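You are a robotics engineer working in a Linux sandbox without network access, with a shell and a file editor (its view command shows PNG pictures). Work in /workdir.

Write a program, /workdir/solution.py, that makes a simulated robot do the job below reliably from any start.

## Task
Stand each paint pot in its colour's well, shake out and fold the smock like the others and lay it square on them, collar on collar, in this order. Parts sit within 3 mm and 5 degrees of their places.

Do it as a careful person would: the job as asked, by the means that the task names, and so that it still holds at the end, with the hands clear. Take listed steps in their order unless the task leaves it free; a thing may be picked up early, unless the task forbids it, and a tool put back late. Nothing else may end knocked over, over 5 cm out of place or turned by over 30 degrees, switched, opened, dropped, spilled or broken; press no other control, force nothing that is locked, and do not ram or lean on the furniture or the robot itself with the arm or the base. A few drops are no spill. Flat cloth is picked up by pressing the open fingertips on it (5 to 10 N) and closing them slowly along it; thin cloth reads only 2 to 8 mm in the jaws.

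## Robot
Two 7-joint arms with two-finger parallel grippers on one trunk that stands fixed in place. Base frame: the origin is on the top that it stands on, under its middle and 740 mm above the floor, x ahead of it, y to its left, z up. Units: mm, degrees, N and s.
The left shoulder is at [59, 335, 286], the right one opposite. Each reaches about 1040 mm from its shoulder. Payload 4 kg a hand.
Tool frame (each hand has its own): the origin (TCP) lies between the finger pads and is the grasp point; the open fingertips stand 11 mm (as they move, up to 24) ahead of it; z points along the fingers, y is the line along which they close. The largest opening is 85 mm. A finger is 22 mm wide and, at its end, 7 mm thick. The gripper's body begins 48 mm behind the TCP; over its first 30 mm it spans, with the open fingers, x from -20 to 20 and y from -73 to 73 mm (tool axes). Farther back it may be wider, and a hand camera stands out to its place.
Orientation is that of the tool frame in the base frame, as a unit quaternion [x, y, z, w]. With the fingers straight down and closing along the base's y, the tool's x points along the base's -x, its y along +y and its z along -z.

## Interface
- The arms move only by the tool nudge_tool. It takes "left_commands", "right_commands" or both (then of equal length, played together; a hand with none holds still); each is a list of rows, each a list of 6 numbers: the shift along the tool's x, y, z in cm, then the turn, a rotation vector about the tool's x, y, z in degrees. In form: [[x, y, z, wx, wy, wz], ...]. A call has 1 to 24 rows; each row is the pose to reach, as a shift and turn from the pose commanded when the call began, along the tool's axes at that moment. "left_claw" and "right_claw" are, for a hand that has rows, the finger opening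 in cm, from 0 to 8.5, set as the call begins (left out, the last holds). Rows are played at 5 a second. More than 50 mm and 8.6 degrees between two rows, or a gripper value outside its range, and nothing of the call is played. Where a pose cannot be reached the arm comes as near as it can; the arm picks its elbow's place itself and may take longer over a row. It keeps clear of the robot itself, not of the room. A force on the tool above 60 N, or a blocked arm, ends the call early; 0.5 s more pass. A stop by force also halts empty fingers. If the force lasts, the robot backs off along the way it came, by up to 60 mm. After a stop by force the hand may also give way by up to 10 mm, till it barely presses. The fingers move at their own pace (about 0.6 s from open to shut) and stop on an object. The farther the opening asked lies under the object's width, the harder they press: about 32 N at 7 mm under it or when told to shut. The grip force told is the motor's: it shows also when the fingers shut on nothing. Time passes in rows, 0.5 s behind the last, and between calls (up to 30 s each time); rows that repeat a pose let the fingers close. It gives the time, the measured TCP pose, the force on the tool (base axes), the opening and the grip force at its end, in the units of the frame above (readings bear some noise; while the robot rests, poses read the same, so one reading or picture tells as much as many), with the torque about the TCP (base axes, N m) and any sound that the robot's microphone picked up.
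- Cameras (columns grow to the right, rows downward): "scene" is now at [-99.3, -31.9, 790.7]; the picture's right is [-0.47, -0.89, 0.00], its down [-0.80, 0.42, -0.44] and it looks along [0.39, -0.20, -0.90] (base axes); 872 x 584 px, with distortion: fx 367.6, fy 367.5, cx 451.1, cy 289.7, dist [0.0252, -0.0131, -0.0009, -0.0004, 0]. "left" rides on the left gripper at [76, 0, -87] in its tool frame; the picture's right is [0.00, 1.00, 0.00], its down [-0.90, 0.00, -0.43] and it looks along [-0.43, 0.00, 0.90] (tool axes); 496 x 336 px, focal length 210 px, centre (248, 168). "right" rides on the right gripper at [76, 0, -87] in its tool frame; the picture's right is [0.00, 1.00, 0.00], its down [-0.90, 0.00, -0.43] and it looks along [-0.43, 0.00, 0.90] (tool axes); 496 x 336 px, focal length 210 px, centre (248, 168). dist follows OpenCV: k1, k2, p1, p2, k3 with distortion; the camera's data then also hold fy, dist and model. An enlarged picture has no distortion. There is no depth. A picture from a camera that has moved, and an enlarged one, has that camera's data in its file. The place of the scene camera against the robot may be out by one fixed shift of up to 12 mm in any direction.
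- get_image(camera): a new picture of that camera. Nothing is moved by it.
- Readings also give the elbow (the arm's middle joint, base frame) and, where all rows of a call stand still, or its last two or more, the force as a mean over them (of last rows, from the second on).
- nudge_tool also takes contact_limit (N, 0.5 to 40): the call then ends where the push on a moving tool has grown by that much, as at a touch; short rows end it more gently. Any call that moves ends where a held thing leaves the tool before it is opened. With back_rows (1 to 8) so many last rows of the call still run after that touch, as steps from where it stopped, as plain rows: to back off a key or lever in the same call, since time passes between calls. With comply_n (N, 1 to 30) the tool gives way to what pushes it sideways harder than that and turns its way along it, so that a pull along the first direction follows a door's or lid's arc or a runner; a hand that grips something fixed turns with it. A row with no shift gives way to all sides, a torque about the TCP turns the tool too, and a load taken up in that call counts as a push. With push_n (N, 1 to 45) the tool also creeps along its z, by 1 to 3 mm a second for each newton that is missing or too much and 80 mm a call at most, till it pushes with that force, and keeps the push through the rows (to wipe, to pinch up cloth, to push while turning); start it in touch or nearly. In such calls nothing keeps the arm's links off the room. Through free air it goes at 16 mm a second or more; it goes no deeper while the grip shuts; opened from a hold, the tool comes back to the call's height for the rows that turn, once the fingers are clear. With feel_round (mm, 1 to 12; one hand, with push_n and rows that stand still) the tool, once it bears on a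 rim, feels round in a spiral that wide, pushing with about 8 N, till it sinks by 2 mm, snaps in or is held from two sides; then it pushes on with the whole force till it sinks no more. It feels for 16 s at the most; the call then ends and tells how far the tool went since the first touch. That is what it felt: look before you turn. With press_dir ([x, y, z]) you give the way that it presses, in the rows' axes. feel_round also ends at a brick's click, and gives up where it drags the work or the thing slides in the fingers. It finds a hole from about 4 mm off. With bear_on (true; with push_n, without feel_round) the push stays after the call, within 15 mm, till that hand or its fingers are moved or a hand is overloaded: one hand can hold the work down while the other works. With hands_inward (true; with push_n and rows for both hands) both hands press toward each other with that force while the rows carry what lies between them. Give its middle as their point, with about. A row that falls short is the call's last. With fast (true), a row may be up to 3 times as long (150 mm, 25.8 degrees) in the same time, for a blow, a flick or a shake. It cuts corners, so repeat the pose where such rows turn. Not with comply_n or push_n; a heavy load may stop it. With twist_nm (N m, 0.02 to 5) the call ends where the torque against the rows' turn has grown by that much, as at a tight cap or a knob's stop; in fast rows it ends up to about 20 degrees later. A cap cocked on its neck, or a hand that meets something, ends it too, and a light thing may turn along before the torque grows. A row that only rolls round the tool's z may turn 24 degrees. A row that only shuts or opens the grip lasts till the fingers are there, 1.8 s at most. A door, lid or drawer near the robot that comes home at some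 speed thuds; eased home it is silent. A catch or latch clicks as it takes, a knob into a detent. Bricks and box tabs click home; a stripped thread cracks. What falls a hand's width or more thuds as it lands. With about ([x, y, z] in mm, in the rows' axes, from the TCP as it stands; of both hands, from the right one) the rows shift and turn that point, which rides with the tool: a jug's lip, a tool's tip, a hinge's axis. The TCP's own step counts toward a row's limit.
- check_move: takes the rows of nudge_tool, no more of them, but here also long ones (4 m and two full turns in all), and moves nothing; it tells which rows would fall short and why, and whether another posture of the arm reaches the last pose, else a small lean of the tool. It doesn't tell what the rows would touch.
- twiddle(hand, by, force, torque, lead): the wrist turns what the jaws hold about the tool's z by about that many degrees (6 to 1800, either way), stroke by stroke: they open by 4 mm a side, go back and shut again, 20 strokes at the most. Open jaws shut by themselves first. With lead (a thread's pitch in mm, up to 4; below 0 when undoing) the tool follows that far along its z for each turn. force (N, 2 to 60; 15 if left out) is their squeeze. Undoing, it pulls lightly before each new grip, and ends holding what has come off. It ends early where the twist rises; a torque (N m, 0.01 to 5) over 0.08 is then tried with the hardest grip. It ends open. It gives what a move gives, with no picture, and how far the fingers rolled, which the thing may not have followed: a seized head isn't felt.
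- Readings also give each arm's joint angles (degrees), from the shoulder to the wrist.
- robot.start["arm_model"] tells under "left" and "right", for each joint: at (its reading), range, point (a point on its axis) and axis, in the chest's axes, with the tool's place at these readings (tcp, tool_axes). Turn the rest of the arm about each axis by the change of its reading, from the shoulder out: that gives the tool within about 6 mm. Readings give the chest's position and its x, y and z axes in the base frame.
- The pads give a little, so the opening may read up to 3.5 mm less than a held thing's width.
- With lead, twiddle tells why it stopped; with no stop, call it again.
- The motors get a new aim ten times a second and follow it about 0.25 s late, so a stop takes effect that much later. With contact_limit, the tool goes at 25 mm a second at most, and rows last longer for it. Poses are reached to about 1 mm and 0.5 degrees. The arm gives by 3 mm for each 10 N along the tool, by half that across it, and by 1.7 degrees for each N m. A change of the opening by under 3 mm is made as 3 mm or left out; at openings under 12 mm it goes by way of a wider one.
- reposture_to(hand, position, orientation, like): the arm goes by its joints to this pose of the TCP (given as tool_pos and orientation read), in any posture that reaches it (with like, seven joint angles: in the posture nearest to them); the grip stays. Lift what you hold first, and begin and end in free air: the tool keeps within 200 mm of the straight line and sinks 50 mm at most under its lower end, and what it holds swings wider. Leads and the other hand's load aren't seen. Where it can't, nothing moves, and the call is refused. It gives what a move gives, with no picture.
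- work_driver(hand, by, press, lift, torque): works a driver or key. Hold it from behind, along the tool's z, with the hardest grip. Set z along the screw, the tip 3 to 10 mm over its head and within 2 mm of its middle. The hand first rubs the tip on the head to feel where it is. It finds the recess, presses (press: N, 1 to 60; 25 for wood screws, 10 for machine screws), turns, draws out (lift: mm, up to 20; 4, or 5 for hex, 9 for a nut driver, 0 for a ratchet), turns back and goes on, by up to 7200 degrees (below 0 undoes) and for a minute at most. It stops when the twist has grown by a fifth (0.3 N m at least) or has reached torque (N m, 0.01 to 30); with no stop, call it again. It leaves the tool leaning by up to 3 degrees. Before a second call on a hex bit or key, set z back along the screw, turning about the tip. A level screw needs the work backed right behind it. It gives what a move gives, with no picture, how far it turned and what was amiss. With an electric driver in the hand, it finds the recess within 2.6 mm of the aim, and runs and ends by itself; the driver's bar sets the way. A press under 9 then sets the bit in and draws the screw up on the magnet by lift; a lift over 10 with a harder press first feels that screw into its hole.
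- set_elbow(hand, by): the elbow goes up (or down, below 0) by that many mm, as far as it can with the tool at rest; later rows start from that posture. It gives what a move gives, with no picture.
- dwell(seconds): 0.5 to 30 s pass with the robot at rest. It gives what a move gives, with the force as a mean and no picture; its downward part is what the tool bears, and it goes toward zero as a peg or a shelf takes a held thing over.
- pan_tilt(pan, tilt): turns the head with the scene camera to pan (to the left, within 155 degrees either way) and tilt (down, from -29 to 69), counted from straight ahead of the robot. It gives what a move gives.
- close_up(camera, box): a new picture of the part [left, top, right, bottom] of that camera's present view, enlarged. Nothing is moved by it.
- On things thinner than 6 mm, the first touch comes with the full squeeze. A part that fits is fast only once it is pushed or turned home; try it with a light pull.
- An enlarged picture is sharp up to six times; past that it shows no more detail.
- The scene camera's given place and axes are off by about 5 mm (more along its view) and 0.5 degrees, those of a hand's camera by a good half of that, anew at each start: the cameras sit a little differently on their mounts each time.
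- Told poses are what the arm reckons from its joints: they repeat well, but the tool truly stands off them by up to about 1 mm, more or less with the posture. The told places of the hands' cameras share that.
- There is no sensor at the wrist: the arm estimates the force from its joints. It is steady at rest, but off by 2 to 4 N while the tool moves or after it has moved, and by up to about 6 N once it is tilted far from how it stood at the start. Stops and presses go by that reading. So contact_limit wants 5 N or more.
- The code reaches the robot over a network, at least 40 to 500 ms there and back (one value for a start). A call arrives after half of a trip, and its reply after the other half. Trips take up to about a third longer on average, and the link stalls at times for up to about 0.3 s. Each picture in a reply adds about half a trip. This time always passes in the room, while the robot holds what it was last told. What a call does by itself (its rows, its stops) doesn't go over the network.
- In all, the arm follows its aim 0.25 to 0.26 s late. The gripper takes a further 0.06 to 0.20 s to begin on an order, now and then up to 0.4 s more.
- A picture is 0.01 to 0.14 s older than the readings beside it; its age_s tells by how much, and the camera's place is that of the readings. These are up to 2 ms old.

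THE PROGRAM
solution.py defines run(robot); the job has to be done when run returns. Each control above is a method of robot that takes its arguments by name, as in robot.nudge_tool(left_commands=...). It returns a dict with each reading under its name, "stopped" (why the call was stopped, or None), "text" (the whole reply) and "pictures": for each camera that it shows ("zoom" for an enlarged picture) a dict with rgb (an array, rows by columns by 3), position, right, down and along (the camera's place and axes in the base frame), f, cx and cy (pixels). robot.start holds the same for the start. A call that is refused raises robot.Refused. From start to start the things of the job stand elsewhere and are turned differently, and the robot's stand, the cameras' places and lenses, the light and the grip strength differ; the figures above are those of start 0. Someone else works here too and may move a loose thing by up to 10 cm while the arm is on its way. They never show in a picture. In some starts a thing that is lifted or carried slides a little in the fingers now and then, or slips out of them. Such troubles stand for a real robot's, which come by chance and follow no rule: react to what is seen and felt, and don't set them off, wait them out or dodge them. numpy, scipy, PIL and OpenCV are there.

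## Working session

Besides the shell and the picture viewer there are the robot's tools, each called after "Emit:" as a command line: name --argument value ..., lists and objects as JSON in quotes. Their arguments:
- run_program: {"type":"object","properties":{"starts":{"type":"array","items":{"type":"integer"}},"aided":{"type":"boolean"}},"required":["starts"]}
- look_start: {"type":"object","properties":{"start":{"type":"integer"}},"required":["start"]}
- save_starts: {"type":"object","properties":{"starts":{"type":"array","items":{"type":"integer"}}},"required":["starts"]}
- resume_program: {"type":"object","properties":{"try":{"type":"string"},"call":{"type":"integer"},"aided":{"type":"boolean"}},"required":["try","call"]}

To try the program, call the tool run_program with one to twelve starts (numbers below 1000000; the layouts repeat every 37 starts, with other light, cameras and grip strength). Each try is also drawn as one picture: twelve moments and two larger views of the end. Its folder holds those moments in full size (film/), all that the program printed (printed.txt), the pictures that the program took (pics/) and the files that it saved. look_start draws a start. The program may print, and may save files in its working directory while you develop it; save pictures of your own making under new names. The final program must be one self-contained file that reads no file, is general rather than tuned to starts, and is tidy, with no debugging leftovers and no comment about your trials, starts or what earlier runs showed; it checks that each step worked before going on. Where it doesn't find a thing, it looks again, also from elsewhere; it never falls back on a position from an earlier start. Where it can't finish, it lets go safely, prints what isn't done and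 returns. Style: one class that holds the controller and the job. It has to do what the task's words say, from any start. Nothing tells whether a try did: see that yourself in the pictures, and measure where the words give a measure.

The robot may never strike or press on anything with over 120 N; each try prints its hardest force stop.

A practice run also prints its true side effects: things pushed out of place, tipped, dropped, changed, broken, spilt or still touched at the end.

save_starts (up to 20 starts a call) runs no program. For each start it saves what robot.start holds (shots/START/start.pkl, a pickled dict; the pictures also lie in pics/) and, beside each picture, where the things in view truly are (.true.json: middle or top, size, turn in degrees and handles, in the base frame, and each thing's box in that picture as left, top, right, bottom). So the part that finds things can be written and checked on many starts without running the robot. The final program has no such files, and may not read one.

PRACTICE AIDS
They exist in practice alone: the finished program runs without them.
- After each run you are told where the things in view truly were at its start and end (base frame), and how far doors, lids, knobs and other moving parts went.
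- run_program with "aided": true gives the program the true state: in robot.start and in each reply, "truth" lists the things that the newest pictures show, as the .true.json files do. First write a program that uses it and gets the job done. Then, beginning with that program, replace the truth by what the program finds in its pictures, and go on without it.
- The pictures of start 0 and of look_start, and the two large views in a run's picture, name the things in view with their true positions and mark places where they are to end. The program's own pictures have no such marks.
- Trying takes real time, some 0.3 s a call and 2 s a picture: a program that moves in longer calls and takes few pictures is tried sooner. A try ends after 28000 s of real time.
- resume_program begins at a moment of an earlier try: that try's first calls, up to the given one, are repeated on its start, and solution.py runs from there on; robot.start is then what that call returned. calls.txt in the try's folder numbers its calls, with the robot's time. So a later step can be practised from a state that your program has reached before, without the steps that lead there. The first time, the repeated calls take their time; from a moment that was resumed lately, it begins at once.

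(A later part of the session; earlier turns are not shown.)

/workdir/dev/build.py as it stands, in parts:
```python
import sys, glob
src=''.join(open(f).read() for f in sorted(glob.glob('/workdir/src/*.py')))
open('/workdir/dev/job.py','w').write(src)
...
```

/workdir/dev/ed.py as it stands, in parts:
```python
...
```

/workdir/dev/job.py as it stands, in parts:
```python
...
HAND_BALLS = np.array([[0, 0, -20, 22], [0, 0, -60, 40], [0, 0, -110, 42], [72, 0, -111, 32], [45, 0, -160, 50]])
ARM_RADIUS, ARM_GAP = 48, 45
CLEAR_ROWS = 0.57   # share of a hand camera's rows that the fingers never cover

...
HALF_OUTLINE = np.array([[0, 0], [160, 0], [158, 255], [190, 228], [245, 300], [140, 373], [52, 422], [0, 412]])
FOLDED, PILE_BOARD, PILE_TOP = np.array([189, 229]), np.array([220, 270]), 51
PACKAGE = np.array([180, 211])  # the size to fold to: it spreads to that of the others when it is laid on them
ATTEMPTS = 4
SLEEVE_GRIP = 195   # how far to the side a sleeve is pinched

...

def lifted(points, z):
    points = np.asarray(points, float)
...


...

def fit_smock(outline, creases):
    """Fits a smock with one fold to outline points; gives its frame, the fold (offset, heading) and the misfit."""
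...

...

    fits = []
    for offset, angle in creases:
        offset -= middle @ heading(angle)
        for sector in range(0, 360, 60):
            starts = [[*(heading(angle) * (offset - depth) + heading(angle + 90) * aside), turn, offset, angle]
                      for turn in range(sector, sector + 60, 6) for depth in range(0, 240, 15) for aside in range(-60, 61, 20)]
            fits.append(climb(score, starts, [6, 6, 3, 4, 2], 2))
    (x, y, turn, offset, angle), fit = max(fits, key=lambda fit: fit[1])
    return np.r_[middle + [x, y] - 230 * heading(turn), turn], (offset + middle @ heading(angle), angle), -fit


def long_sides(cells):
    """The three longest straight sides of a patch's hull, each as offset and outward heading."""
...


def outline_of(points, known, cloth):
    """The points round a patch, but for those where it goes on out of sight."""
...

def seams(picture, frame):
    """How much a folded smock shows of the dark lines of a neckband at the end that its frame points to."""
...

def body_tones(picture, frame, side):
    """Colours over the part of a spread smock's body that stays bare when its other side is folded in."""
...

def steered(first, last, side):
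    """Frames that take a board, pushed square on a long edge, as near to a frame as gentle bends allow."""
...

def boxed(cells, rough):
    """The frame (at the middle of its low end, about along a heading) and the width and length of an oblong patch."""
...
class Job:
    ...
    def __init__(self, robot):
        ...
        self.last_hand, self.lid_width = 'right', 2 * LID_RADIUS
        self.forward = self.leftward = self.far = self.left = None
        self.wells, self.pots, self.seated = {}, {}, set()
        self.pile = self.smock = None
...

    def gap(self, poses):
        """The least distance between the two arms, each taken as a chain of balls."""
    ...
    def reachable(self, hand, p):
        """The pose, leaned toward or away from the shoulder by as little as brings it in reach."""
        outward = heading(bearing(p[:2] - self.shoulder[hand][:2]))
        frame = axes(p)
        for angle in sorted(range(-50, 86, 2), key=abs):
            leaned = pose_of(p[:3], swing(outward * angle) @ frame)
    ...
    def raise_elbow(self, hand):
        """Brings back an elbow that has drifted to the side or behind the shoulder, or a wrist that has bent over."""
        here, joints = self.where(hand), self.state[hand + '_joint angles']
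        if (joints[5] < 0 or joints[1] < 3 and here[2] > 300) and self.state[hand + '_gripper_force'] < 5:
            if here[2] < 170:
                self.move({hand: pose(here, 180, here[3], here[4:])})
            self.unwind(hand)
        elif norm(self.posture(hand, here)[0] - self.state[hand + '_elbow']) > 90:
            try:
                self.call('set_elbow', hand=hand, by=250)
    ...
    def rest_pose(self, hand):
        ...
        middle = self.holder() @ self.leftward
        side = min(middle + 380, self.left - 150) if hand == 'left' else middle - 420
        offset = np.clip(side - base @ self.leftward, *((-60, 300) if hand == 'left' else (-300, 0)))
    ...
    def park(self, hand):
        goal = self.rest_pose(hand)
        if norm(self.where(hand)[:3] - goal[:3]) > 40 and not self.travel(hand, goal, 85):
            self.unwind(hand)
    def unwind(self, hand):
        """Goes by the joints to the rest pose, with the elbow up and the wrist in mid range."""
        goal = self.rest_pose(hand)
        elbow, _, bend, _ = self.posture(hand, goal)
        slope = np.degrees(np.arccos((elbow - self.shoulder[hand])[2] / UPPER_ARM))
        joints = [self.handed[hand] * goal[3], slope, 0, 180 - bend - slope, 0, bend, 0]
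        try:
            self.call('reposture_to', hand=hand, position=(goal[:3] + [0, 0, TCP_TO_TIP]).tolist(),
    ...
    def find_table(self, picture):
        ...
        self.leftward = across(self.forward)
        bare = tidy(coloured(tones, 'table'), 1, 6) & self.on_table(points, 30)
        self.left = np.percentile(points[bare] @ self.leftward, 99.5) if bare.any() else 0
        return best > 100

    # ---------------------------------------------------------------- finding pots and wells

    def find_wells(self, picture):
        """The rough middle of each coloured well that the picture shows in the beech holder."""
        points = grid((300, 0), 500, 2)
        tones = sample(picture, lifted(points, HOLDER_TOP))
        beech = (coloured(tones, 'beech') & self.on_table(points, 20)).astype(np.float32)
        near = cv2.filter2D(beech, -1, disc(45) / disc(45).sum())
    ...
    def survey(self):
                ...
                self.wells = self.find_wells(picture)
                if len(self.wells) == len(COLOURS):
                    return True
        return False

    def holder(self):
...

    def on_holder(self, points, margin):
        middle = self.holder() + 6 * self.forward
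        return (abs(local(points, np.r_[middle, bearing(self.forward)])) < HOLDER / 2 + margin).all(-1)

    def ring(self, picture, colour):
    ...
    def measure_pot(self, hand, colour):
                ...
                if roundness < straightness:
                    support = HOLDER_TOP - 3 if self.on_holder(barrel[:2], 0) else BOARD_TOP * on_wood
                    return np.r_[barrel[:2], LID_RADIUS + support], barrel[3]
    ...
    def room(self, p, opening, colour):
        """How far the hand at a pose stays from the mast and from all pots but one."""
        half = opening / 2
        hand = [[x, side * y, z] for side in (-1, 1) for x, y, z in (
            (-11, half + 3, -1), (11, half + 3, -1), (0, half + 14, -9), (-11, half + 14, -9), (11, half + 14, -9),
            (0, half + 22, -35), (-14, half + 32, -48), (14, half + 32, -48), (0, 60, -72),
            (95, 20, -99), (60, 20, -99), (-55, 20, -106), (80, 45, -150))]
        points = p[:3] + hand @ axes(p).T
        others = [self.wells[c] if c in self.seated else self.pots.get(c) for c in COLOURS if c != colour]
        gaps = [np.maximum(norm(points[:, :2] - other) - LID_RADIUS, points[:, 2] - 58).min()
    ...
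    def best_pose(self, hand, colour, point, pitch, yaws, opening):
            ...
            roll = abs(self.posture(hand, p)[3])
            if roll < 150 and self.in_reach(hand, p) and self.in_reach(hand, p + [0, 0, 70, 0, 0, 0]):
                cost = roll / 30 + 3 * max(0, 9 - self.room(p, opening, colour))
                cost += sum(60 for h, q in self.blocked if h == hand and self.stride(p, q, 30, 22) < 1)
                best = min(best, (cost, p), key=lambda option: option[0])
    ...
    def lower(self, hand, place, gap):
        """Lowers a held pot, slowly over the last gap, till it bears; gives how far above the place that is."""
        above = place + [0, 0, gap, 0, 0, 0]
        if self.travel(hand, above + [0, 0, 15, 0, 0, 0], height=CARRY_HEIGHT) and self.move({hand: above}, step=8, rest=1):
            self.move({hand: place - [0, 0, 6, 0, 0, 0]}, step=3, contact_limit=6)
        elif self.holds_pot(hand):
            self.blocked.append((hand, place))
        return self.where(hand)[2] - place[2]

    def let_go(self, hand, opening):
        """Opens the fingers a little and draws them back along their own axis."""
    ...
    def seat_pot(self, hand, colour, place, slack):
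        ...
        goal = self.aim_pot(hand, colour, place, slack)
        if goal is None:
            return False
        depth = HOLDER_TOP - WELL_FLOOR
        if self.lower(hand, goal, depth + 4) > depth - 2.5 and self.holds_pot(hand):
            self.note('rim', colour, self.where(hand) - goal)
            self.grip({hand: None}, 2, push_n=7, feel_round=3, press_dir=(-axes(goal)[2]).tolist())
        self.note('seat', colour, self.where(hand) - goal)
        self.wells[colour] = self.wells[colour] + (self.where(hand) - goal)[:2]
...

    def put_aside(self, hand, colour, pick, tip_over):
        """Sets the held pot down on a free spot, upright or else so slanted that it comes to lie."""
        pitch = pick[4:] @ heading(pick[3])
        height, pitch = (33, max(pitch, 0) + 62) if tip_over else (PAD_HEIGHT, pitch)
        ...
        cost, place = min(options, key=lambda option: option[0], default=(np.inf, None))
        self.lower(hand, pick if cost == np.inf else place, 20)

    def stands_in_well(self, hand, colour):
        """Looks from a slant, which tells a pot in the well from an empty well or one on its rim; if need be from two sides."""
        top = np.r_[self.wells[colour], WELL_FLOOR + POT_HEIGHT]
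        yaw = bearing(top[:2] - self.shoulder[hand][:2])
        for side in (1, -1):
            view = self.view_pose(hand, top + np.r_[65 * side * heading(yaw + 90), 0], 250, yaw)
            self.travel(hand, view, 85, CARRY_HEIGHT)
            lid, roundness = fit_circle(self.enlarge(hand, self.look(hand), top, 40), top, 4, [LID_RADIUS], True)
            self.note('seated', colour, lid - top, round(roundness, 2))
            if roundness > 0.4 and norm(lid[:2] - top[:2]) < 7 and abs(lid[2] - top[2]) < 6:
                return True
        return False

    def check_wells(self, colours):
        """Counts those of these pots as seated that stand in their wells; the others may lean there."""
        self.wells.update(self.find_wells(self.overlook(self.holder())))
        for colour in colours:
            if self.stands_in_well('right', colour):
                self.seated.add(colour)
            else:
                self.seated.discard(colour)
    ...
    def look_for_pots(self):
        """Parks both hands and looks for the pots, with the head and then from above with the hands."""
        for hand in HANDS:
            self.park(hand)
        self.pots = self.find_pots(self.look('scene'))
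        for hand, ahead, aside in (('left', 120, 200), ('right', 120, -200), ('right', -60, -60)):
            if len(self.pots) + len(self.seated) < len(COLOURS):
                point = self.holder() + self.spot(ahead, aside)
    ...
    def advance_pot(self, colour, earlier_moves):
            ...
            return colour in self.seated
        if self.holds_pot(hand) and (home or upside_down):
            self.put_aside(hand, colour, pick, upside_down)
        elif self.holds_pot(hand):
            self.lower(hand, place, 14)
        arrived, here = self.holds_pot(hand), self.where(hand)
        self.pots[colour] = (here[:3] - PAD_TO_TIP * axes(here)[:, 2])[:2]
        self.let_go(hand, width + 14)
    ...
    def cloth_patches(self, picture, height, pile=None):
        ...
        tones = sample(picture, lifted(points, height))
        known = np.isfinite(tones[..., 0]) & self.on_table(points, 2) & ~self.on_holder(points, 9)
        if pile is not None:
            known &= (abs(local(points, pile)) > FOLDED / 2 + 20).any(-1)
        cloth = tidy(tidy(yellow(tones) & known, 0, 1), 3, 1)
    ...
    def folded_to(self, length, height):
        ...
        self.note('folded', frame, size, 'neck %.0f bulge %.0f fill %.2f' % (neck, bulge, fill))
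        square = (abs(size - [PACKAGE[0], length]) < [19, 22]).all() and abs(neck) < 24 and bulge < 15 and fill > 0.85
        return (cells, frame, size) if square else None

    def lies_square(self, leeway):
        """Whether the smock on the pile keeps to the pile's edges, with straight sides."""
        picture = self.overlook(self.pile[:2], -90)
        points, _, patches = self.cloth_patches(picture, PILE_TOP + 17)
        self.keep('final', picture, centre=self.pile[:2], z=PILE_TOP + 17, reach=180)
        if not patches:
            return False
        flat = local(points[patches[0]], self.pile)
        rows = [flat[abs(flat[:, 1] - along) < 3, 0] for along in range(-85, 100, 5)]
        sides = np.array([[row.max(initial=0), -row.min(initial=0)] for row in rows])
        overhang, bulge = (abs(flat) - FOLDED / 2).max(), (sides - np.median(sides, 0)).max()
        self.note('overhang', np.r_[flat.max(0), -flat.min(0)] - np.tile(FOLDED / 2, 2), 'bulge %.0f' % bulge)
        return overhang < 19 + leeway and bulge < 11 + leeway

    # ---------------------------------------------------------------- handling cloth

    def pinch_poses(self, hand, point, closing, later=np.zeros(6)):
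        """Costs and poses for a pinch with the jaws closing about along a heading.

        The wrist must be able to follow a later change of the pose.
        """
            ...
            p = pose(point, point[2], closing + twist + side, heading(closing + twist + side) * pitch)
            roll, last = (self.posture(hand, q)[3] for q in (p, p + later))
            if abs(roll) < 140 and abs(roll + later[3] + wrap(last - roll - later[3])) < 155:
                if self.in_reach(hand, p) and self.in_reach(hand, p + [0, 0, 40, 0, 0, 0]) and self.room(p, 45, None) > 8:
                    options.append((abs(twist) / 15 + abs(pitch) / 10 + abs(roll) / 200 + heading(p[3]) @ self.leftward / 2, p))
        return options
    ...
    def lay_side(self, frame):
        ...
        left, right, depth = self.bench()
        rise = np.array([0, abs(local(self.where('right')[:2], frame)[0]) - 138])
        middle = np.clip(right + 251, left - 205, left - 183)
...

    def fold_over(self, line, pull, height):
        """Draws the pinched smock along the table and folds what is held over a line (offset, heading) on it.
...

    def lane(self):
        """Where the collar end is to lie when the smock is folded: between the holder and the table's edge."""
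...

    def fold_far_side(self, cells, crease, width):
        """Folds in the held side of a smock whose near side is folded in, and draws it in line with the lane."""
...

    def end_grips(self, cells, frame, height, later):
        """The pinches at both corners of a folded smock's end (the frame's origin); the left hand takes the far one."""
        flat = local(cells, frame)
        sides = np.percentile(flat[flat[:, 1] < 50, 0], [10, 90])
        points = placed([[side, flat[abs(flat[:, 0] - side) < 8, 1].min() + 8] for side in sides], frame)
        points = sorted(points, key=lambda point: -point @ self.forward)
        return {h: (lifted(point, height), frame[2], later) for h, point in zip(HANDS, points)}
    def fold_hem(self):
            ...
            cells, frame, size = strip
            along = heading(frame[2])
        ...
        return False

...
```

View /workdir/dev/v.jpg

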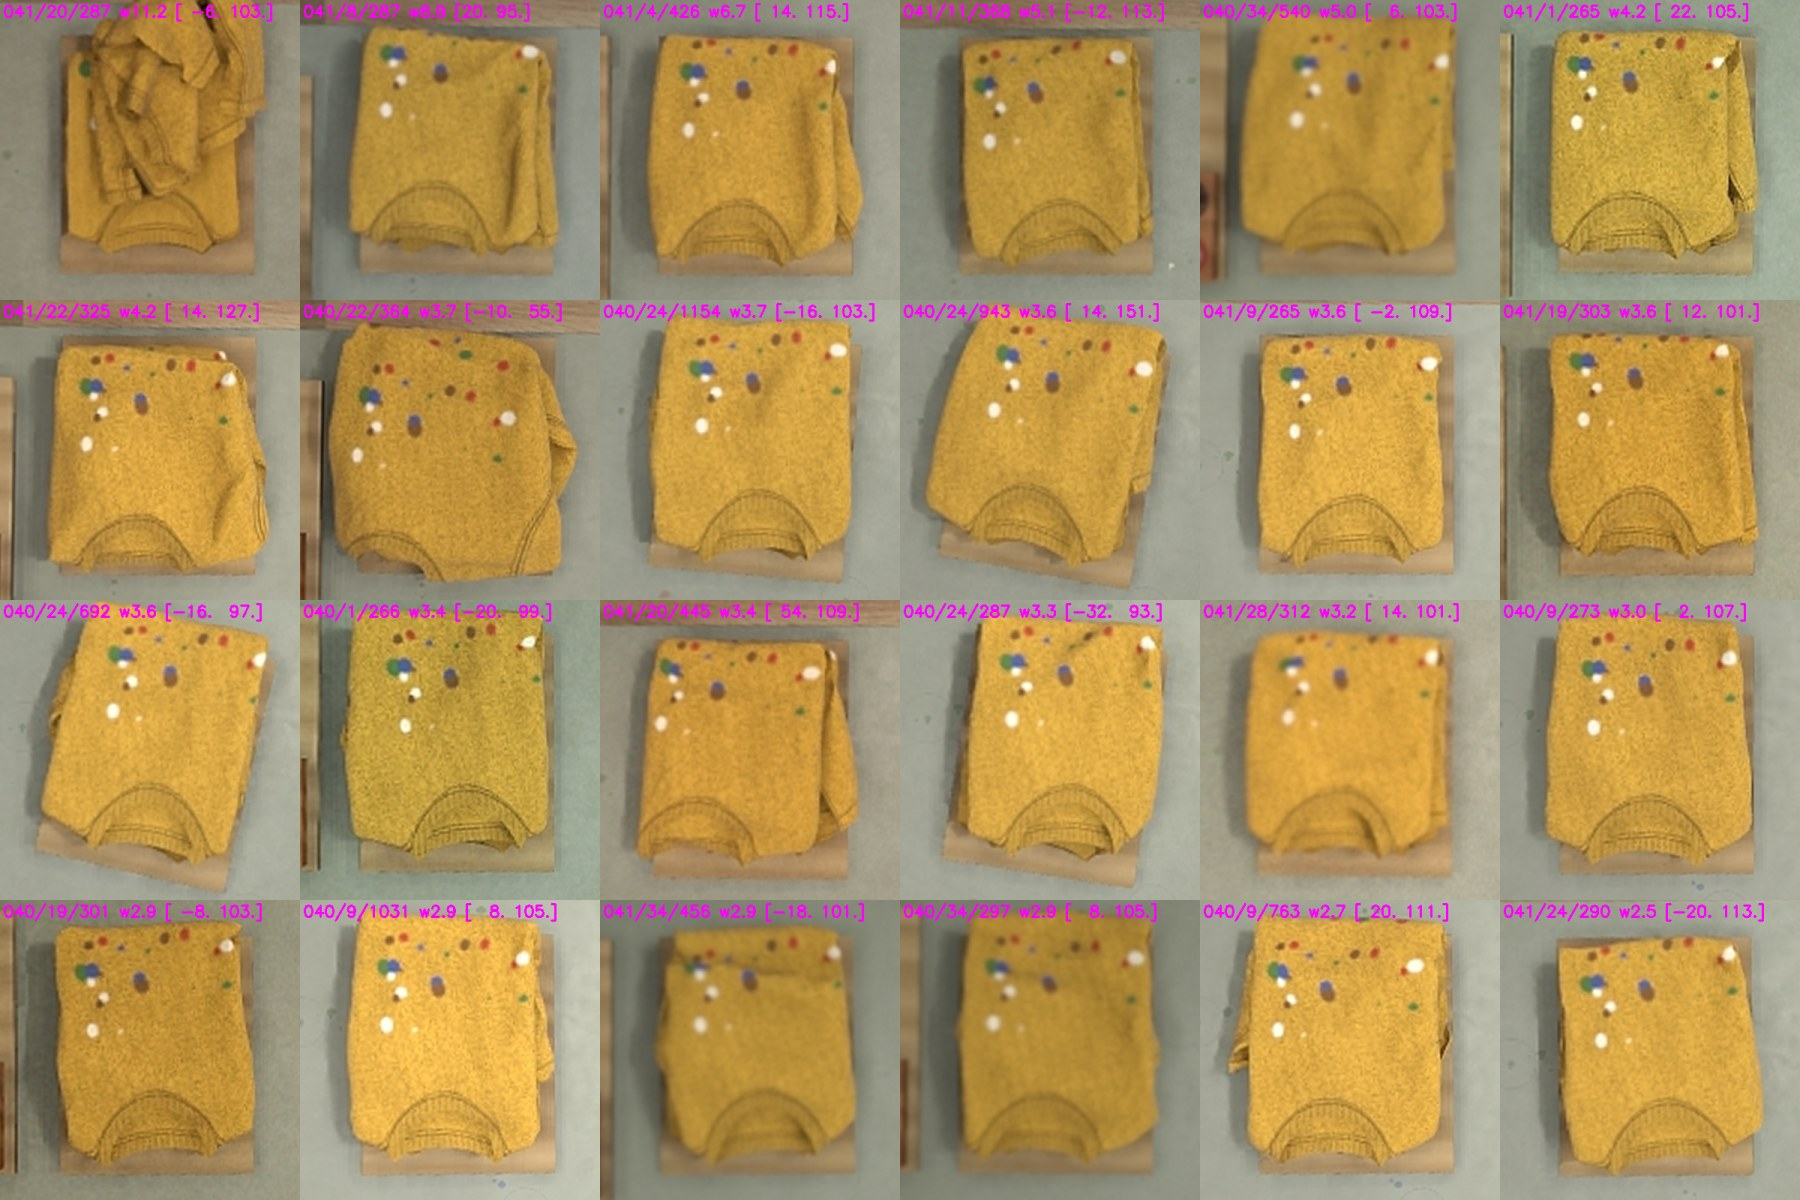

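```bash
cd /workdir && rm -rf src_bak3 && cp -r src src_bak3 && cat > dev/e1.py <<'E'
from ed import *
A,B,C,D=('/workdir/src/'+n for n in ('a_head.py','b_core.py','c_pots.py','d_cloth.py'))
# ---- helpers
sub(A,[("""ARM_RADIUS, ARM_GAP = 48, 45
""","""ARM_RADIUS, ARM_GAP, WALL_GAP = 48, 45, 210
"""),
("""PACKAGE = np.array([180, 211])  # the size to fold to: it spreads to that of the others when it is laid on them
""","""PACKAGE = np.array([180, 211])  # the size to fold to: it spreads to that of the others when it is laid on them
HEM_WIDTH = 156     # the hem is folded narrower, so that it stays hidden under the top layer
"""),
("""def lifted(points, z):""",'''def hand_points(p, opening):
    """The points that stand out most on a hand with this opening."""
    half = opening / 2
    points = [[x, side * y, z] for side in (-1, 1) for x, y, z in (
        (-11, half + 3, -1), (11, half + 3, -1), (0, half + 14, -9), (-11, half + 14, -9), (11, half + 14, -9),
        (0, half + 22, -35), (-14, half + 32, -48), (14, half + 32, -48), (0, 60, -72),
        (95, 20, -99), (60, 20, -99), (-55, 20, -106), (80, 45, -150))]
    return p[:3] + points @ axes(p).T


def outside(points, frame, size):
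    """How far plane points lie outside an oblong about a frame's origin."""
    return (abs(local(points, frame)) - size / 2).max(-1)


def lifted(points, z):'''),
("def fit_smock(outline, creases):","def fit_smock(outline, crease):"),
("""    for offset, angle in creases:
        offset -= middle @ heading(angle)
        for sector in range(0, 360, 60):
            starts = [[*(heading(angle) * (offset - depth) + heading(angle + 90) * aside), turn, offset, angle]
                      for turn in range(sector, sector + 60, 6) for depth in range(0, 240, 15) for aside in range(-60, 61, 20)]
            fits.append(climb(score, starts, [6, 6, 3, 4, 2], 2))
""","""    offset, angle = crease[0] - middle @ heading(crease[1]), crease[1]
    for sector in range(0, 360, 60):
        starts = [[*(heading(angle) * (offset - depth) + heading(angle + 90) * aside), turn, offset, angle]
                  for turn in range(sector, sector + 60, 6) for depth in range(0, 240, 15) for aside in range(-60, 61, 20)]
        fits.append(climb(score, starts, [6, 6, 3, 4, 2], 2))
"""),
])
between(A,"def long_sides","def outline_of",'''def straight_side(cells, rough):
    """Offset and heading of the side of a patch that faces about along a heading."""
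    angles = rough + np.arange(-12, 12.1, 0.5)
    angle = angles[np.percentile((cells - cells.mean(0)) @ heading(angles), 99, axis=0).argmin()]
    return (cells @ heading(angle)).max(), angle


''')
between(A,"def body_tones","def steered",'''def find_collar(picture, frame, height):
    """Where in its frame a folded smock's neck lies, by the dark arc of the front seam, and how clear that is."""
    arc = 58 * heading(np.linspace(200, 340, 29)).T
    necks = grid((0, NECK_ON_PILE), 60, 2).reshape(-1, 2)
    inner, seam, outer = (
        np.log(np.nan_to_num(sample(picture, lifted(placed(necks[:, None] + scale * arc, frame), height))[..., 0], nan=1) + 0.05)
        for scale in (0.9, 1, 1.1))
    darkness = 100 * np.clip(np.minimum(inner, outer) - seam, -0.05, 0.1).mean(1)
    return necks[darkness.argmax()], darkness.max()


def patch_tones(picture, frame, middle, reach, height):
    """Colours over an oblong that is given in a frame."""
    return sample(picture, lifted(placed(grid((0, 0), 1, 1 / 30) * reach + middle, frame), height))


def paint(tones):
    """Mask of the paint spots, which only a smock's front has."""
    r, g, b = np.moveaxis(tones, -1, 0)
    return (g < 0.62 * r) | (g > r) | (b > 0.62 * g)


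def wrinkles(tones):
    """How strongly creases shade the cloth, in percent."""
    light = np.log(np.nan_to_num(tones[..., 0], nan=1) + 0.02)
    light[cv2.dilate(paint(tones).astype(np.uint8), disc(4)) > 0] = np.median(light)
    return 100 * np.percentile(abs(cv2.GaussianBlur(light, (0, 0), 1.5) - cv2.GaussianBlur(light, (0, 0), 6)), 98)


''')
between(A,"def boxed",None,'''def sides(flat, rows):
    """How far a patch, given in its own frame, reaches to either side at some distances along it."""
    rows = [flat[abs(flat[:, 1] - along) < 3, 0] for along in rows]
    return np.array([[row.max(initial=0), -row.min(initial=0)] for row in rows])


def boxed(cells, rough):
    """The frame (at the middle of its low end, about along a heading) and the width and length of an oblong patch."""
    frame = np.r_[cells.mean(0), rough]
    for _ in range(3):
        flat = local(cells, frame)
        rows = np.linspace(*np.percentile(flat[:, 1], [8, 85]), 20)
        slope, middle = np.polyfit(rows, sides(flat, rows) @ [0.5, -0.5], 1)
        frame = np.r_[placed([middle, 0], frame), frame[2] - np.degrees(np.arctan(slope))]
    flat = local(cells, frame)
    end = flat[abs(flat[:, 0]) < 20, 1].min(initial=0)
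    size = np.ptp(np.percentile(flat[:, 0], [2, 98])) / 0.96, flat[:, 1].max() - end
    return np.r_[placed([0, end], frame), frame[2]], np.array(size)
''')
sub(A,[("""FOLDED, PILE_BOARD, PILE_TOP = np.array([189, 229]), np.array([220, 270]), 51""",
"""FOLDED, PILE_BOARD, PILE_TOP, NECK_ON_PILE = np.array([189, 229]), np.array([220, 270]), 51, 107""")])

# ---- wall
sub(B,[("""        self.forward = self.leftward = self.far = self.left = None
""","""        self.forward = self.leftward = self.far = None
        self.left = -np.inf
"""),
('''    def gap(self, poses):''','''    def wall_room(self, p):
        """By how much the wrist keeps off the wall on the left, so that the elbow stays clear of it too."""
        return self.left - (p[:3] - WRIST_TO_TIP * axes(p)[:, 2])[:2] @ self.leftward - WALL_GAP

    def by_wall(self, hand):
        return self.left - self.shoulder[hand][:2] @ self.leftward < 175

    def gap(self, poses):'''),
('''        """The pose, leaned toward or away from the shoulder by as little as brings it in reach."""
        outward = heading(bearing(p[:2] - self.shoulder[hand][:2]))
        frame = axes(p)
''','''        """The pose, leaned off the wall and to or from the shoulder by as little as brings it in reach."""
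        outward = heading(bearing(p[:2] - self.shoulder[hand][:2]))
        frame = swing(self.leftward * np.clip(np.degrees(-self.wall_room(p) / WRIST_TO_TIP), 0, 25)) @ axes(p)
'''),
('''        """Brings back an elbow that has drifted to the side or behind the shoulder, or a wrist that has bent over."""
        here, joints = self.where(hand), self.state[hand + '_joint angles']
        if (joints[5] < 0 or joints[1] < 3 and here[2] > 300) and self.state[hand + '_gripper_force'] < 5:
            if here[2] < 170:
                self.move({hand: pose(here, 180, here[3], here[4:])})
            self.unwind(hand)
        elif norm(self.posture(hand, here)[0] - self.state[hand + '_elbow']) > 90:
''','''        """Brings back an elbow that has drifted to the side or behind the shoulder, or a wrist that has bent over."""
        here, joints = self.where(hand), self.state[hand + '_joint angles']
        drift = self.state[hand + '_elbow'] - self.posture(hand, here)[0]
        astray = joints[5] < 0 or joints[1] < 3 and here[2] > 300 or self.by_wall(hand) and drift[:2] @ self.leftward > 18
        if astray and self.state[hand + '_gripper_force'] < 5:
            self.unwind(hand)
        elif norm(drift) > 90:
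'''),
("side = min(middle + 380, self.left - 150) if hand","side = min(middle + 380, self.left - WALL_GAP) if hand"),
("> 40 and not self.travel(hand, goal, 85):","> 40 and (self.by_wall(hand) or not self.travel(hand, goal, 85)):"),
('''        """Goes by the joints to the rest pose, with the elbow up and the wrist in mid range."""
        goal = self.rest_pose(hand)
''','''        """Goes by the joints to the rest pose, with the elbow up and off the wall, and the wrist in mid range."""
        here, goal = self.where(hand), self.rest_pose(hand)
        if here[2] < 170:
            self.move({hand: pose(here, 180, here[3], here[4:])})
'''),
("""        joints = [self.handed[hand] * goal[3], slope, 0, 180 - bend - slope, 0, bend, 0]
""","""        aside = 25 * self.by_wall(hand)
        joints = [self.handed[hand] * (goal[3] - aside), slope, aside, 180 - bend - slope, 0, bend, 0]
"""),
('''        bare = tidy(coloured(tones, 'table'), 1, 6) & self.on_table(points, 30)
        self.left = np.percentile(points[bare] @ self.leftward, 99.5) if bare.any() else 0
        return best > 100
''','''        return best > 100

    def find_wall(self, picture):
        """Takes the wall on the left to stand where the table ends, as far as pictures have shown it."""
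        points = grid((200, 100), 800, 4)
        bare = tidy(coloured(sample(picture, lifted(points, 0)), 'table'), 1, 6) & self.on_table(points, 30)
        if bare.any():
            self.left = max(self.left, np.percentile(points[bare] @ self.leftward, 99.7))
'''),
])

# ---- pots
sub(C,[("""                if len(self.wells) == len(COLOURS):
                    return True
""","""                if len(self.wells) == len(COLOURS):
                    self.find_wall(picture)
                    return True
"""),
('''    def on_holder(self, points, margin):
        middle = self.holder() + 6 * self.forward
        return (abs(local(points, np.r_[middle, bearing(self.forward)])) < HOLDER / 2 + margin).all(-1)
''','''    def off_holder(self, points):
        return outside(points, np.r_[self.holder() + 6 * self.forward, bearing(self.forward)], HOLDER)
'''),
("if self.on_holder(barrel[:2], 0) else","if self.off_holder(barrel[:2]) < 0 else"),
("""        half = opening / 2
        hand = [[x, side * y, z] for side in (-1, 1) for x, y, z in (
            (-11, half + 3, -1), (11, half + 3, -1), (0, half + 14, -9), (-11, half + 14, -9), (11, half + 14, -9),
            (0, half + 22, -35), (-14, half + 32, -48), (14, half + 32, -48), (0, 60, -72),
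            (95, 20, -99), (60, 20, -99), (-55, 20, -106), (80, 45, -150))]
        points = p[:3] + hand @ axes(p).T
""","""        points = hand_points(p, opening)
"""),
("""            if roll < 150 and self.in_reach(hand, p) and self.in_reach(hand, p + [0, 0, 70, 0, 0, 0]):
                cost = roll / 30 + 3 * max(0, 9 - self.room(p, opening, colour))
""","""            if roll < 150 and self.wall_room(p) > 0 and all(self.in_reach(hand, p + [0, 0, z, 0, 0, 0]) for z in (0, 70)):
                cost = roll / 30 + 3 * max(0, 9 - self.room(p, opening, colour))
                cost += self.by_wall(hand) * max(0, 90 - self.wall_room(p)) / 6
"""),
('''till it bears; gives how far above the place that is."""''','''till it bears; true if the arm gets there."""'''),
("""step=3, contact_limit=6)
        elif self.holds_pot(hand):
            self.blocked.append((hand, place))
        return self.where(hand)[2] - place[2]
""","""step=3, contact_limit=6)
            return True
        if self.holds_pot(hand):
            self.blocked.append((hand, place))
        return False
"""),
("""        if goal is None:
            return False
        depth = HOLDER_TOP - WELL_FLOOR
        if self.lower(hand, goal, depth + 4) > depth - 2.5 and self.holds_pot(hand):
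""","""        depth = HOLDER_TOP - WELL_FLOOR
        if goal is None or not self.lower(hand, goal, depth + 4):
            return False
        if self.where(hand)[2] - goal[2] > depth - 2.5 and self.holds_pot(hand):
"""),
('''    def put_aside(self, hand, colour, pick, tip_over):
        """Sets the held pot down on a free spot, upright or else so slanted that it comes to lie."""
''','''    def spare_place(self, hand, colour, pick, tip_over):
        """The pose that sets the held pot down on a free spot, upright or else so slanted that it comes to lie."""
'''),
("        self.lower(hand, pick if cost == np.inf else place, 20)\n","        return pick if cost == np.inf else place\n"),
("""        if self.holds_pot(hand) and (home or upside_down):
            self.put_aside(hand, colour, pick, upside_down)
        elif self.holds_pot(hand):
            self.lower(hand, place, 14)
        arrived, here = self.holds_pot(hand), self.where(hand)
""","""        if home or upside_down:
            place = self.spare_place(hand, colour, pick, upside_down)
        down = any(self.holds_pot(hand) and self.lower(hand, p, 18) for p in (place, pick, pick))
        arrived, here = down and self.holds_pot(hand), self.where(hand)
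"""),
])
between(C,"    def stands_in_well","    def check_wells",'''    def stands_in_well(self, hand, colour):
        """Looks for a plain, level lid from two slants, which tell a pot in the well from one that leans or is on the rim."""
        top = np.r_[self.wells[colour], WELL_FLOOR + POT_HEIGHT]
        yaw = bearing(top[:2] - self.shoulder[hand][:2])
        seen = False
        for side in (1, -1):
            view = self.view_pose(hand, top + np.r_[65 * side * heading(yaw + 90), 0], 250, yaw)
            self.travel(hand, view, 85, CARRY_HEIGHT)
            zoom = self.enlarge(hand, self.look(hand), top, 40)
            lid, roundness = fit_circle(zoom, top, 4, [LID_RADIUS], True)
            tones = np.nan_to_num(sample(zoom, lifted(grid(lid, 14, 1), lid[2]))[disc(14) > 0])
            patchy = np.ptp(np.percentile(tones, [2, 98], axis=0), axis=0).max() / (tones.mean(0).max() + 0.5)
            self.note('seated', colour, lid - top, round(roundness, 2), round(patchy, 2))
            if patchy > 0.45:
                return False
            seen |= (roundness > 0.5 and patchy < (0.3 if colour == 'black' else 0.19)
                     and norm(lid[:2] - top[:2]) < 7 and abs(lid[2] - top[2]) < 6)
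        return seen

''')

# ---- cloth
sub(D,[("~self.on_holder(points, 9)","(self.off_holder(points) > 9)"),
("known &= (abs(local(points, pile)) > FOLDED / 2 + 20).any(-1)","known &= outside(points, pile, FOLDED) > 20"),
("""        square = (abs(size - [PACKAGE[0], length]) < [19, 22]).all() and abs(neck) < 24 and bulge < 15 and fill > 0.85
""","""        square = (abs(size - [PACKAGE[0], length]) < [19, 22]).all() and abs(neck) < 22 and bulge < 17 and fill > 0.83
"""),
("""            roll, last = (self.posture(hand, q)[3] for q in (p, p + later))
            if abs(roll) < 140 and abs(roll + later[3] + wrap(last - roll - later[3])) < 155:
                if self.in_reach(hand, p) and self.in_reach(hand, p + [0, 0, 40, 0, 0, 0]) and self.room(p, 45, None) > 8:
""","""            roll, last = (self.posture(hand, q)[3] for q in (p, np.r_[p[:4], 0, 0] + later))
            if abs(roll) < 140 and abs(roll + later[3] + wrap(last - roll - later[3])) < 155:
                if self.in_reach(hand, p) and self.in_reach(hand, p + [0, 0, 40, 0, 0, 0]) and self.pinch_is_free(p):
"""),
("""    def pinch_poses(self""",'''    def pinch_is_free(self, p):
        """Whether the open hand at a pose keeps clear of the pots, their holder, the pile and the wall."""
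        points = hand_points(p, 45)
        holder = np.maximum(self.off_holder(points[:, :2]), points[:, 2] - HOLDER_TOP).min()
        pile = np.maximum(outside(points[:, :2], self.pile, PILE_BOARD), points[:, 2] - PILE_TOP).min()
        return min(self.room(p, 45, None) - 8, holder - 3, pile - 3, self.wall_room(p)) > 0

    def pinch_poses(self'''),
("The wrist must be able to follow a later change of the pose.","The wrist must be able to follow a later shift and turn, with a new lean."),
("rise = np.array([0, abs(local(self.where('right')[:2], frame)[0]) - 138])","rise = np.array([22, abs(local(self.where('right')[:2], frame)[0]) - 138])"),
("""        sides = np.percentile(flat[flat[:, 1] < 50, 0], [10, 90])
        points = placed([[side, flat[abs(flat[:, 0] - side) < 8, 1].min() + 8] for side in sides], frame)
""","""        corners = np.percentile(flat[flat[:, 1] < 50, 0], [8, 92])
        points = placed([[side, flat[abs(flat[:, 0] - side) < 8, 1].min() + 8] for side in corners], frame)
"""),
("""            along = heading(frame[2])
            pull = self.lane() - placed([0, size[1]], frame)
            pull += self.forward * ((self.lane() - frame[:2] - pull) @ self.forward)
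            crease = size[1] - PACKAGE[1] - 14
            if self.pinch_at(self.end_grips(cells, frame, 10, np.r_[pull + 2 * crease * along, 0, 0, -35 * along]), 30):
                self.smock = self.lane() + self.leftward * PACKAGE[1] / 2
                return self.fold_over((frame[:2] @ along + crease, frame[2]), pull, 26)
""","""            goal = np.r_[self.lane() + size[1] * self.leftward, bearing(-self.leftward)]
            crease = size[1] - PACKAGE[1] - 14
            later = np.r_[placed([0, 2 * crease], goal) - frame[:2], 0, 0, 35 * self.leftward]
            if self.pinch_at(self.end_grips(cells, frame, 10, later), 30):
                self.smock = self.lane() + self.leftward * PACKAGE[1] / 2
                return self.fold_over(frame, goal, (crease, 90), 26)
"""),
("""        for hand in HANDS:
            self.unwind(hand)
        undone""","""        for hand in HANDS:
            self.unwind(hand)
        self.find_wall(self.look('left'))
        self.note('wall', self.left, self.holder() @ self.leftward + 530)
        undone"""),
])
between(D,"    def lies_square","    # ---------------------------------------------------------------- handling cloth",'''    def lies_square(self, leeway):
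        """Whether the smock on the pile is smooth, keeps to the pile's edges and has its collar on theirs."""
        picture = self.overlook(self.pile[:2], -90)
        top = PILE_TOP + 17
        points, _, patches = self.cloth_patches(picture, top)
        self.keep('final', picture, centre=self.pile[:2], z=PILE_TOP + 17, reach=180)
        if not patches:
            return False
        cells = points[patches[0]]
        edges = sides(local(cells, self.pile), range(-85, 100, 5))
        neck, clearness = find_collar(picture, self.pile, top)
        flaws = np.r_[outside(cells, self.pile, FOLDED).max() - 19, (edges - np.median(edges, 0)).max() - 11,
                      abs(neck - [0, NECK_ON_PILE]) - 21, 2 * wrinkles(patch_tones(picture, self.pile, [0, -15], [68, 50], top)) - 16]
        self.note('overhang', np.r_[local(cells, self.pile).max(0), -local(cells, self.pile).min(0)] - np.tile(FOLDED / 2, 2), 'neck', neck, round(clearness, 1), flaws)
        return clearness > 1.5 and (flaws < leeway).all()

''')
between(D,"    def fold_over","    def lane",'''    def fold_over(self, frame, goal, line, height):
        """Draws the pinched smock from its frame to another and folds what is held over a line; true if both hands held on.

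        The line (offset, heading) is given in the smock's frame.
        """
        ways = {}
        for hand in HANDS:
            here = self.where(hand)
            grip = local(here[:2], frame)
            start, end = placed([grip, mirrored(grip, *line)[0]], goal)
            way, yaw = end - start, here[3] + wrap(goal[2] - frame[2])
            ways[hand] = [pose(0.9 * here[:2] + 0.1 * start, 35, here[3], here[4:]), pose(start, 35, yaw)]
            ways[hand] += [pose(start + share * way, height + rise * norm(way) / 2, yaw, -lean * way / norm(way))
                           for share, rise, lean in ((0.2, 0.5, 0), (0.5, 0.7, 10), (0.8, 0.4, 28), (1, 0, 35))]
        self.move({h: poses[:2] for h, poses in ways.items()}, step=30)
        self.move({h: poses[2:] for h, poses in ways.items()}, step=22)
        held = self.holds_cloth(*HANDS)
        self.release(way / norm(way))
        return held

''')
between(D,"    def fold_far_side","    def end_grips",'''    def fold_far_side(self, frame, crease, neck):
        """Folds in the held side of a smock whose near side is folded in, and draws it in line with the lane."""
        taper = np.degrees((np.clip(2 * neck + 14, PACKAGE[0] - 2, PACKAGE[0] + 12) - HEM_WIDTH) / 2 / 340)
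        hem = frame[:2] - (mirrored(frame[:2], *crease)[1] + HEM_WIDTH / 2) * heading(crease[1])
        goal = np.r_[hem + self.forward * ((self.lane() - hem) @ self.forward), bearing(-self.leftward)]
        self.smock = placed([0, PACKAGE[1]], goal)
        return self.fold_over(np.r_[hem, crease[1] + 90 + taper], goal, (HEM_WIDTH / 2 + 11, 180 + taper), 18)

    def fold_sides(self):
        """Shakes the smock out and lays it anew till it is flat and face down, then folds its sides in; true if done."""
        taut, misses = False, 0
        for turn in range(18):
            found = self.find_smock()
            if not found:
                return False
            self.memo()
            cells, outline, picture = found
            frame, crease, misfit = fit_smock(outline, straight_side(cells, bearing(-self.forward)))
            side = min((1, -1), key=lambda s: mirrored(placed([[160 * s, 0], [190 * s, 338]], frame), *crease)[1].max())
            hem, neck = half_widths(cells, frame, crease, side)
            tucked = max(norm(cells - tip).min() for tip in placed(HALF_OUTLINE[6] * [[1, 1], [-1, 1]], frame))
            body = patch_tones(picture, frame, [70 * side, 135], [60, 95], 8)
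            flaws = np.array([misfit - 5, abs(hem - 79) - 14, abs(neck - 85) - 11, tucked - 14, wrinkles(body) - 5.5])
            self.note('fit', frame, np.array(crease), 'misfit %.1f hem %.0f neck %.0f area %.0f' % (misfit, hem, neck, len(cells) * .09), flaws, paint(body).sum() > 35, taut)
            spread = misfit < 8 and len(cells) * 9 > 60000
            if not spread or misses > 1 or heading(frame[2]) @ self.leftward > 0:
                origin = cells.mean(0) + 300 * spread * -heading(frame[2])
                taut = False
                held = self.take_ends(self.tip_grip('right', cells, origin, 32 + 10 * misses), cells.mean(0))
                if held:
                    self.lay_open()
            else:
                held = self.pinch_at(self.side_grips(cells, frame, side), 30)
                neat = (flaws < turn * np.array([0.1, 0.6, 0.6, 1, 0.25])).all()
                if held and taut and neat and paint(body).sum() < 35:
                    return self.fold_far_side(frame, crease, neck)
                taut = self.lay_side(frame) if held else taut
            misses = 0 if held else misses + 1
        return False

''')
sub(A,[("def seams(",'''def half_widths(cells, frame, crease, side):
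    """How far the middles of a spread smock's hem and neck lie from its crease; the neck is told by its tip on one side."""
    near = cells[abs(side * local(cells, frame)[:, 0] - HALF_OUTLINE[6, 0]) < 32]
    along = near @ heading(frame[2])
    tip = near[along > along.max() - 4].mean(0) if len(near) else frame[:2]
    return -mirrored(np.array([placed([0, 25], frame), tip]), *crease)[1] - [0, HALF_OUTLINE[6, 0] - 4]


def seams(''')])
E
cd dev && python e1.py && cd .. && python dev/build.py && python dev/lint.py dev/job.py; cd dev; time python t_mock.py all 2>&1 | grep -v "^    pile" | head -120
```

```text
unused globals {'Job'}
missing attrs set()
unused methods {'__init__', 'run'}
long lines [451, 452, 894, 1164, 1165, 1240, 1411, 1508, 1556]
start 1 holder [282.  15.] pile [ 384. -702. -175.]
start 2 holder [282.  15.] pile [ 408. -708. -176.]
start 3 holder [282.  15.] pile [ 404. -736. -173.]
start 4 holder [232. -35.] pile [ 329. -824. -179.]
Traceback (most recent call last):
  File "/workdir/dev/job.py", line 590, in unwind
    self.call('reposture_to', hand=hand, position=(goal[:3] + [0, 0, TCP_TO_TIP]).tolist(),
    ~~~~~~~~~^^^^^^^^^^^^^^^^^^^^^^^^^^^^^^^^^^^^^^^^^^^^^^^^^^^^^^^^^^^^^^^^^^^^^^^^^^^^^^
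  File "/workdir/dev/job.py", line 406, in call
    reply = getattr(self.robot, control)(**arguments)
            ~~~~~~~^^^^^^^^^^^^^^^^^^^^^
AttributeError: type object 'R' has no attribute 'reposture_to'

During handling of the above exception, another exception occurred:

Traceback (most recent call last):
  File "/workdir/dev/t_mock.py", line 46, in <module>
    pack=j.folded_to(211,28); j.find_pile(); ok=[ok,j.slide_pile(j.landing(*pack[1:])), j.stack(0), j.slide_pile(home)]
  File "/workdir/dev/t_mock.py", line 28, in folded_to
    cells=placed((grid((0,0),1,1/40).reshape(-1,2)+[0,1])*[90,length/2],frame); s.overlook(cells.mean(0))
                                                                                ~~~~~~~~~~^^^^^^^^^^^^^^^
  File "/workdir/dev/job.py", line 1076, in overlook
    self.park('left')
    ~~~~~~~~~^^^^^^^^
  File "/workdir/dev/job.py", line 578, in park
    self.unwind(hand)
    ~~~~~~~~~~~^^^^^^
  File "/workdir/dev/job.py", line 592, in unwind
    except self.robot.Refused:
           ^^^^^^^^^^^^^^^^^^
AttributeError: type object 'R' has no attribute 'Refused'
real	0m8.918s
user	0m8.321s
sys	0m0.210s
```

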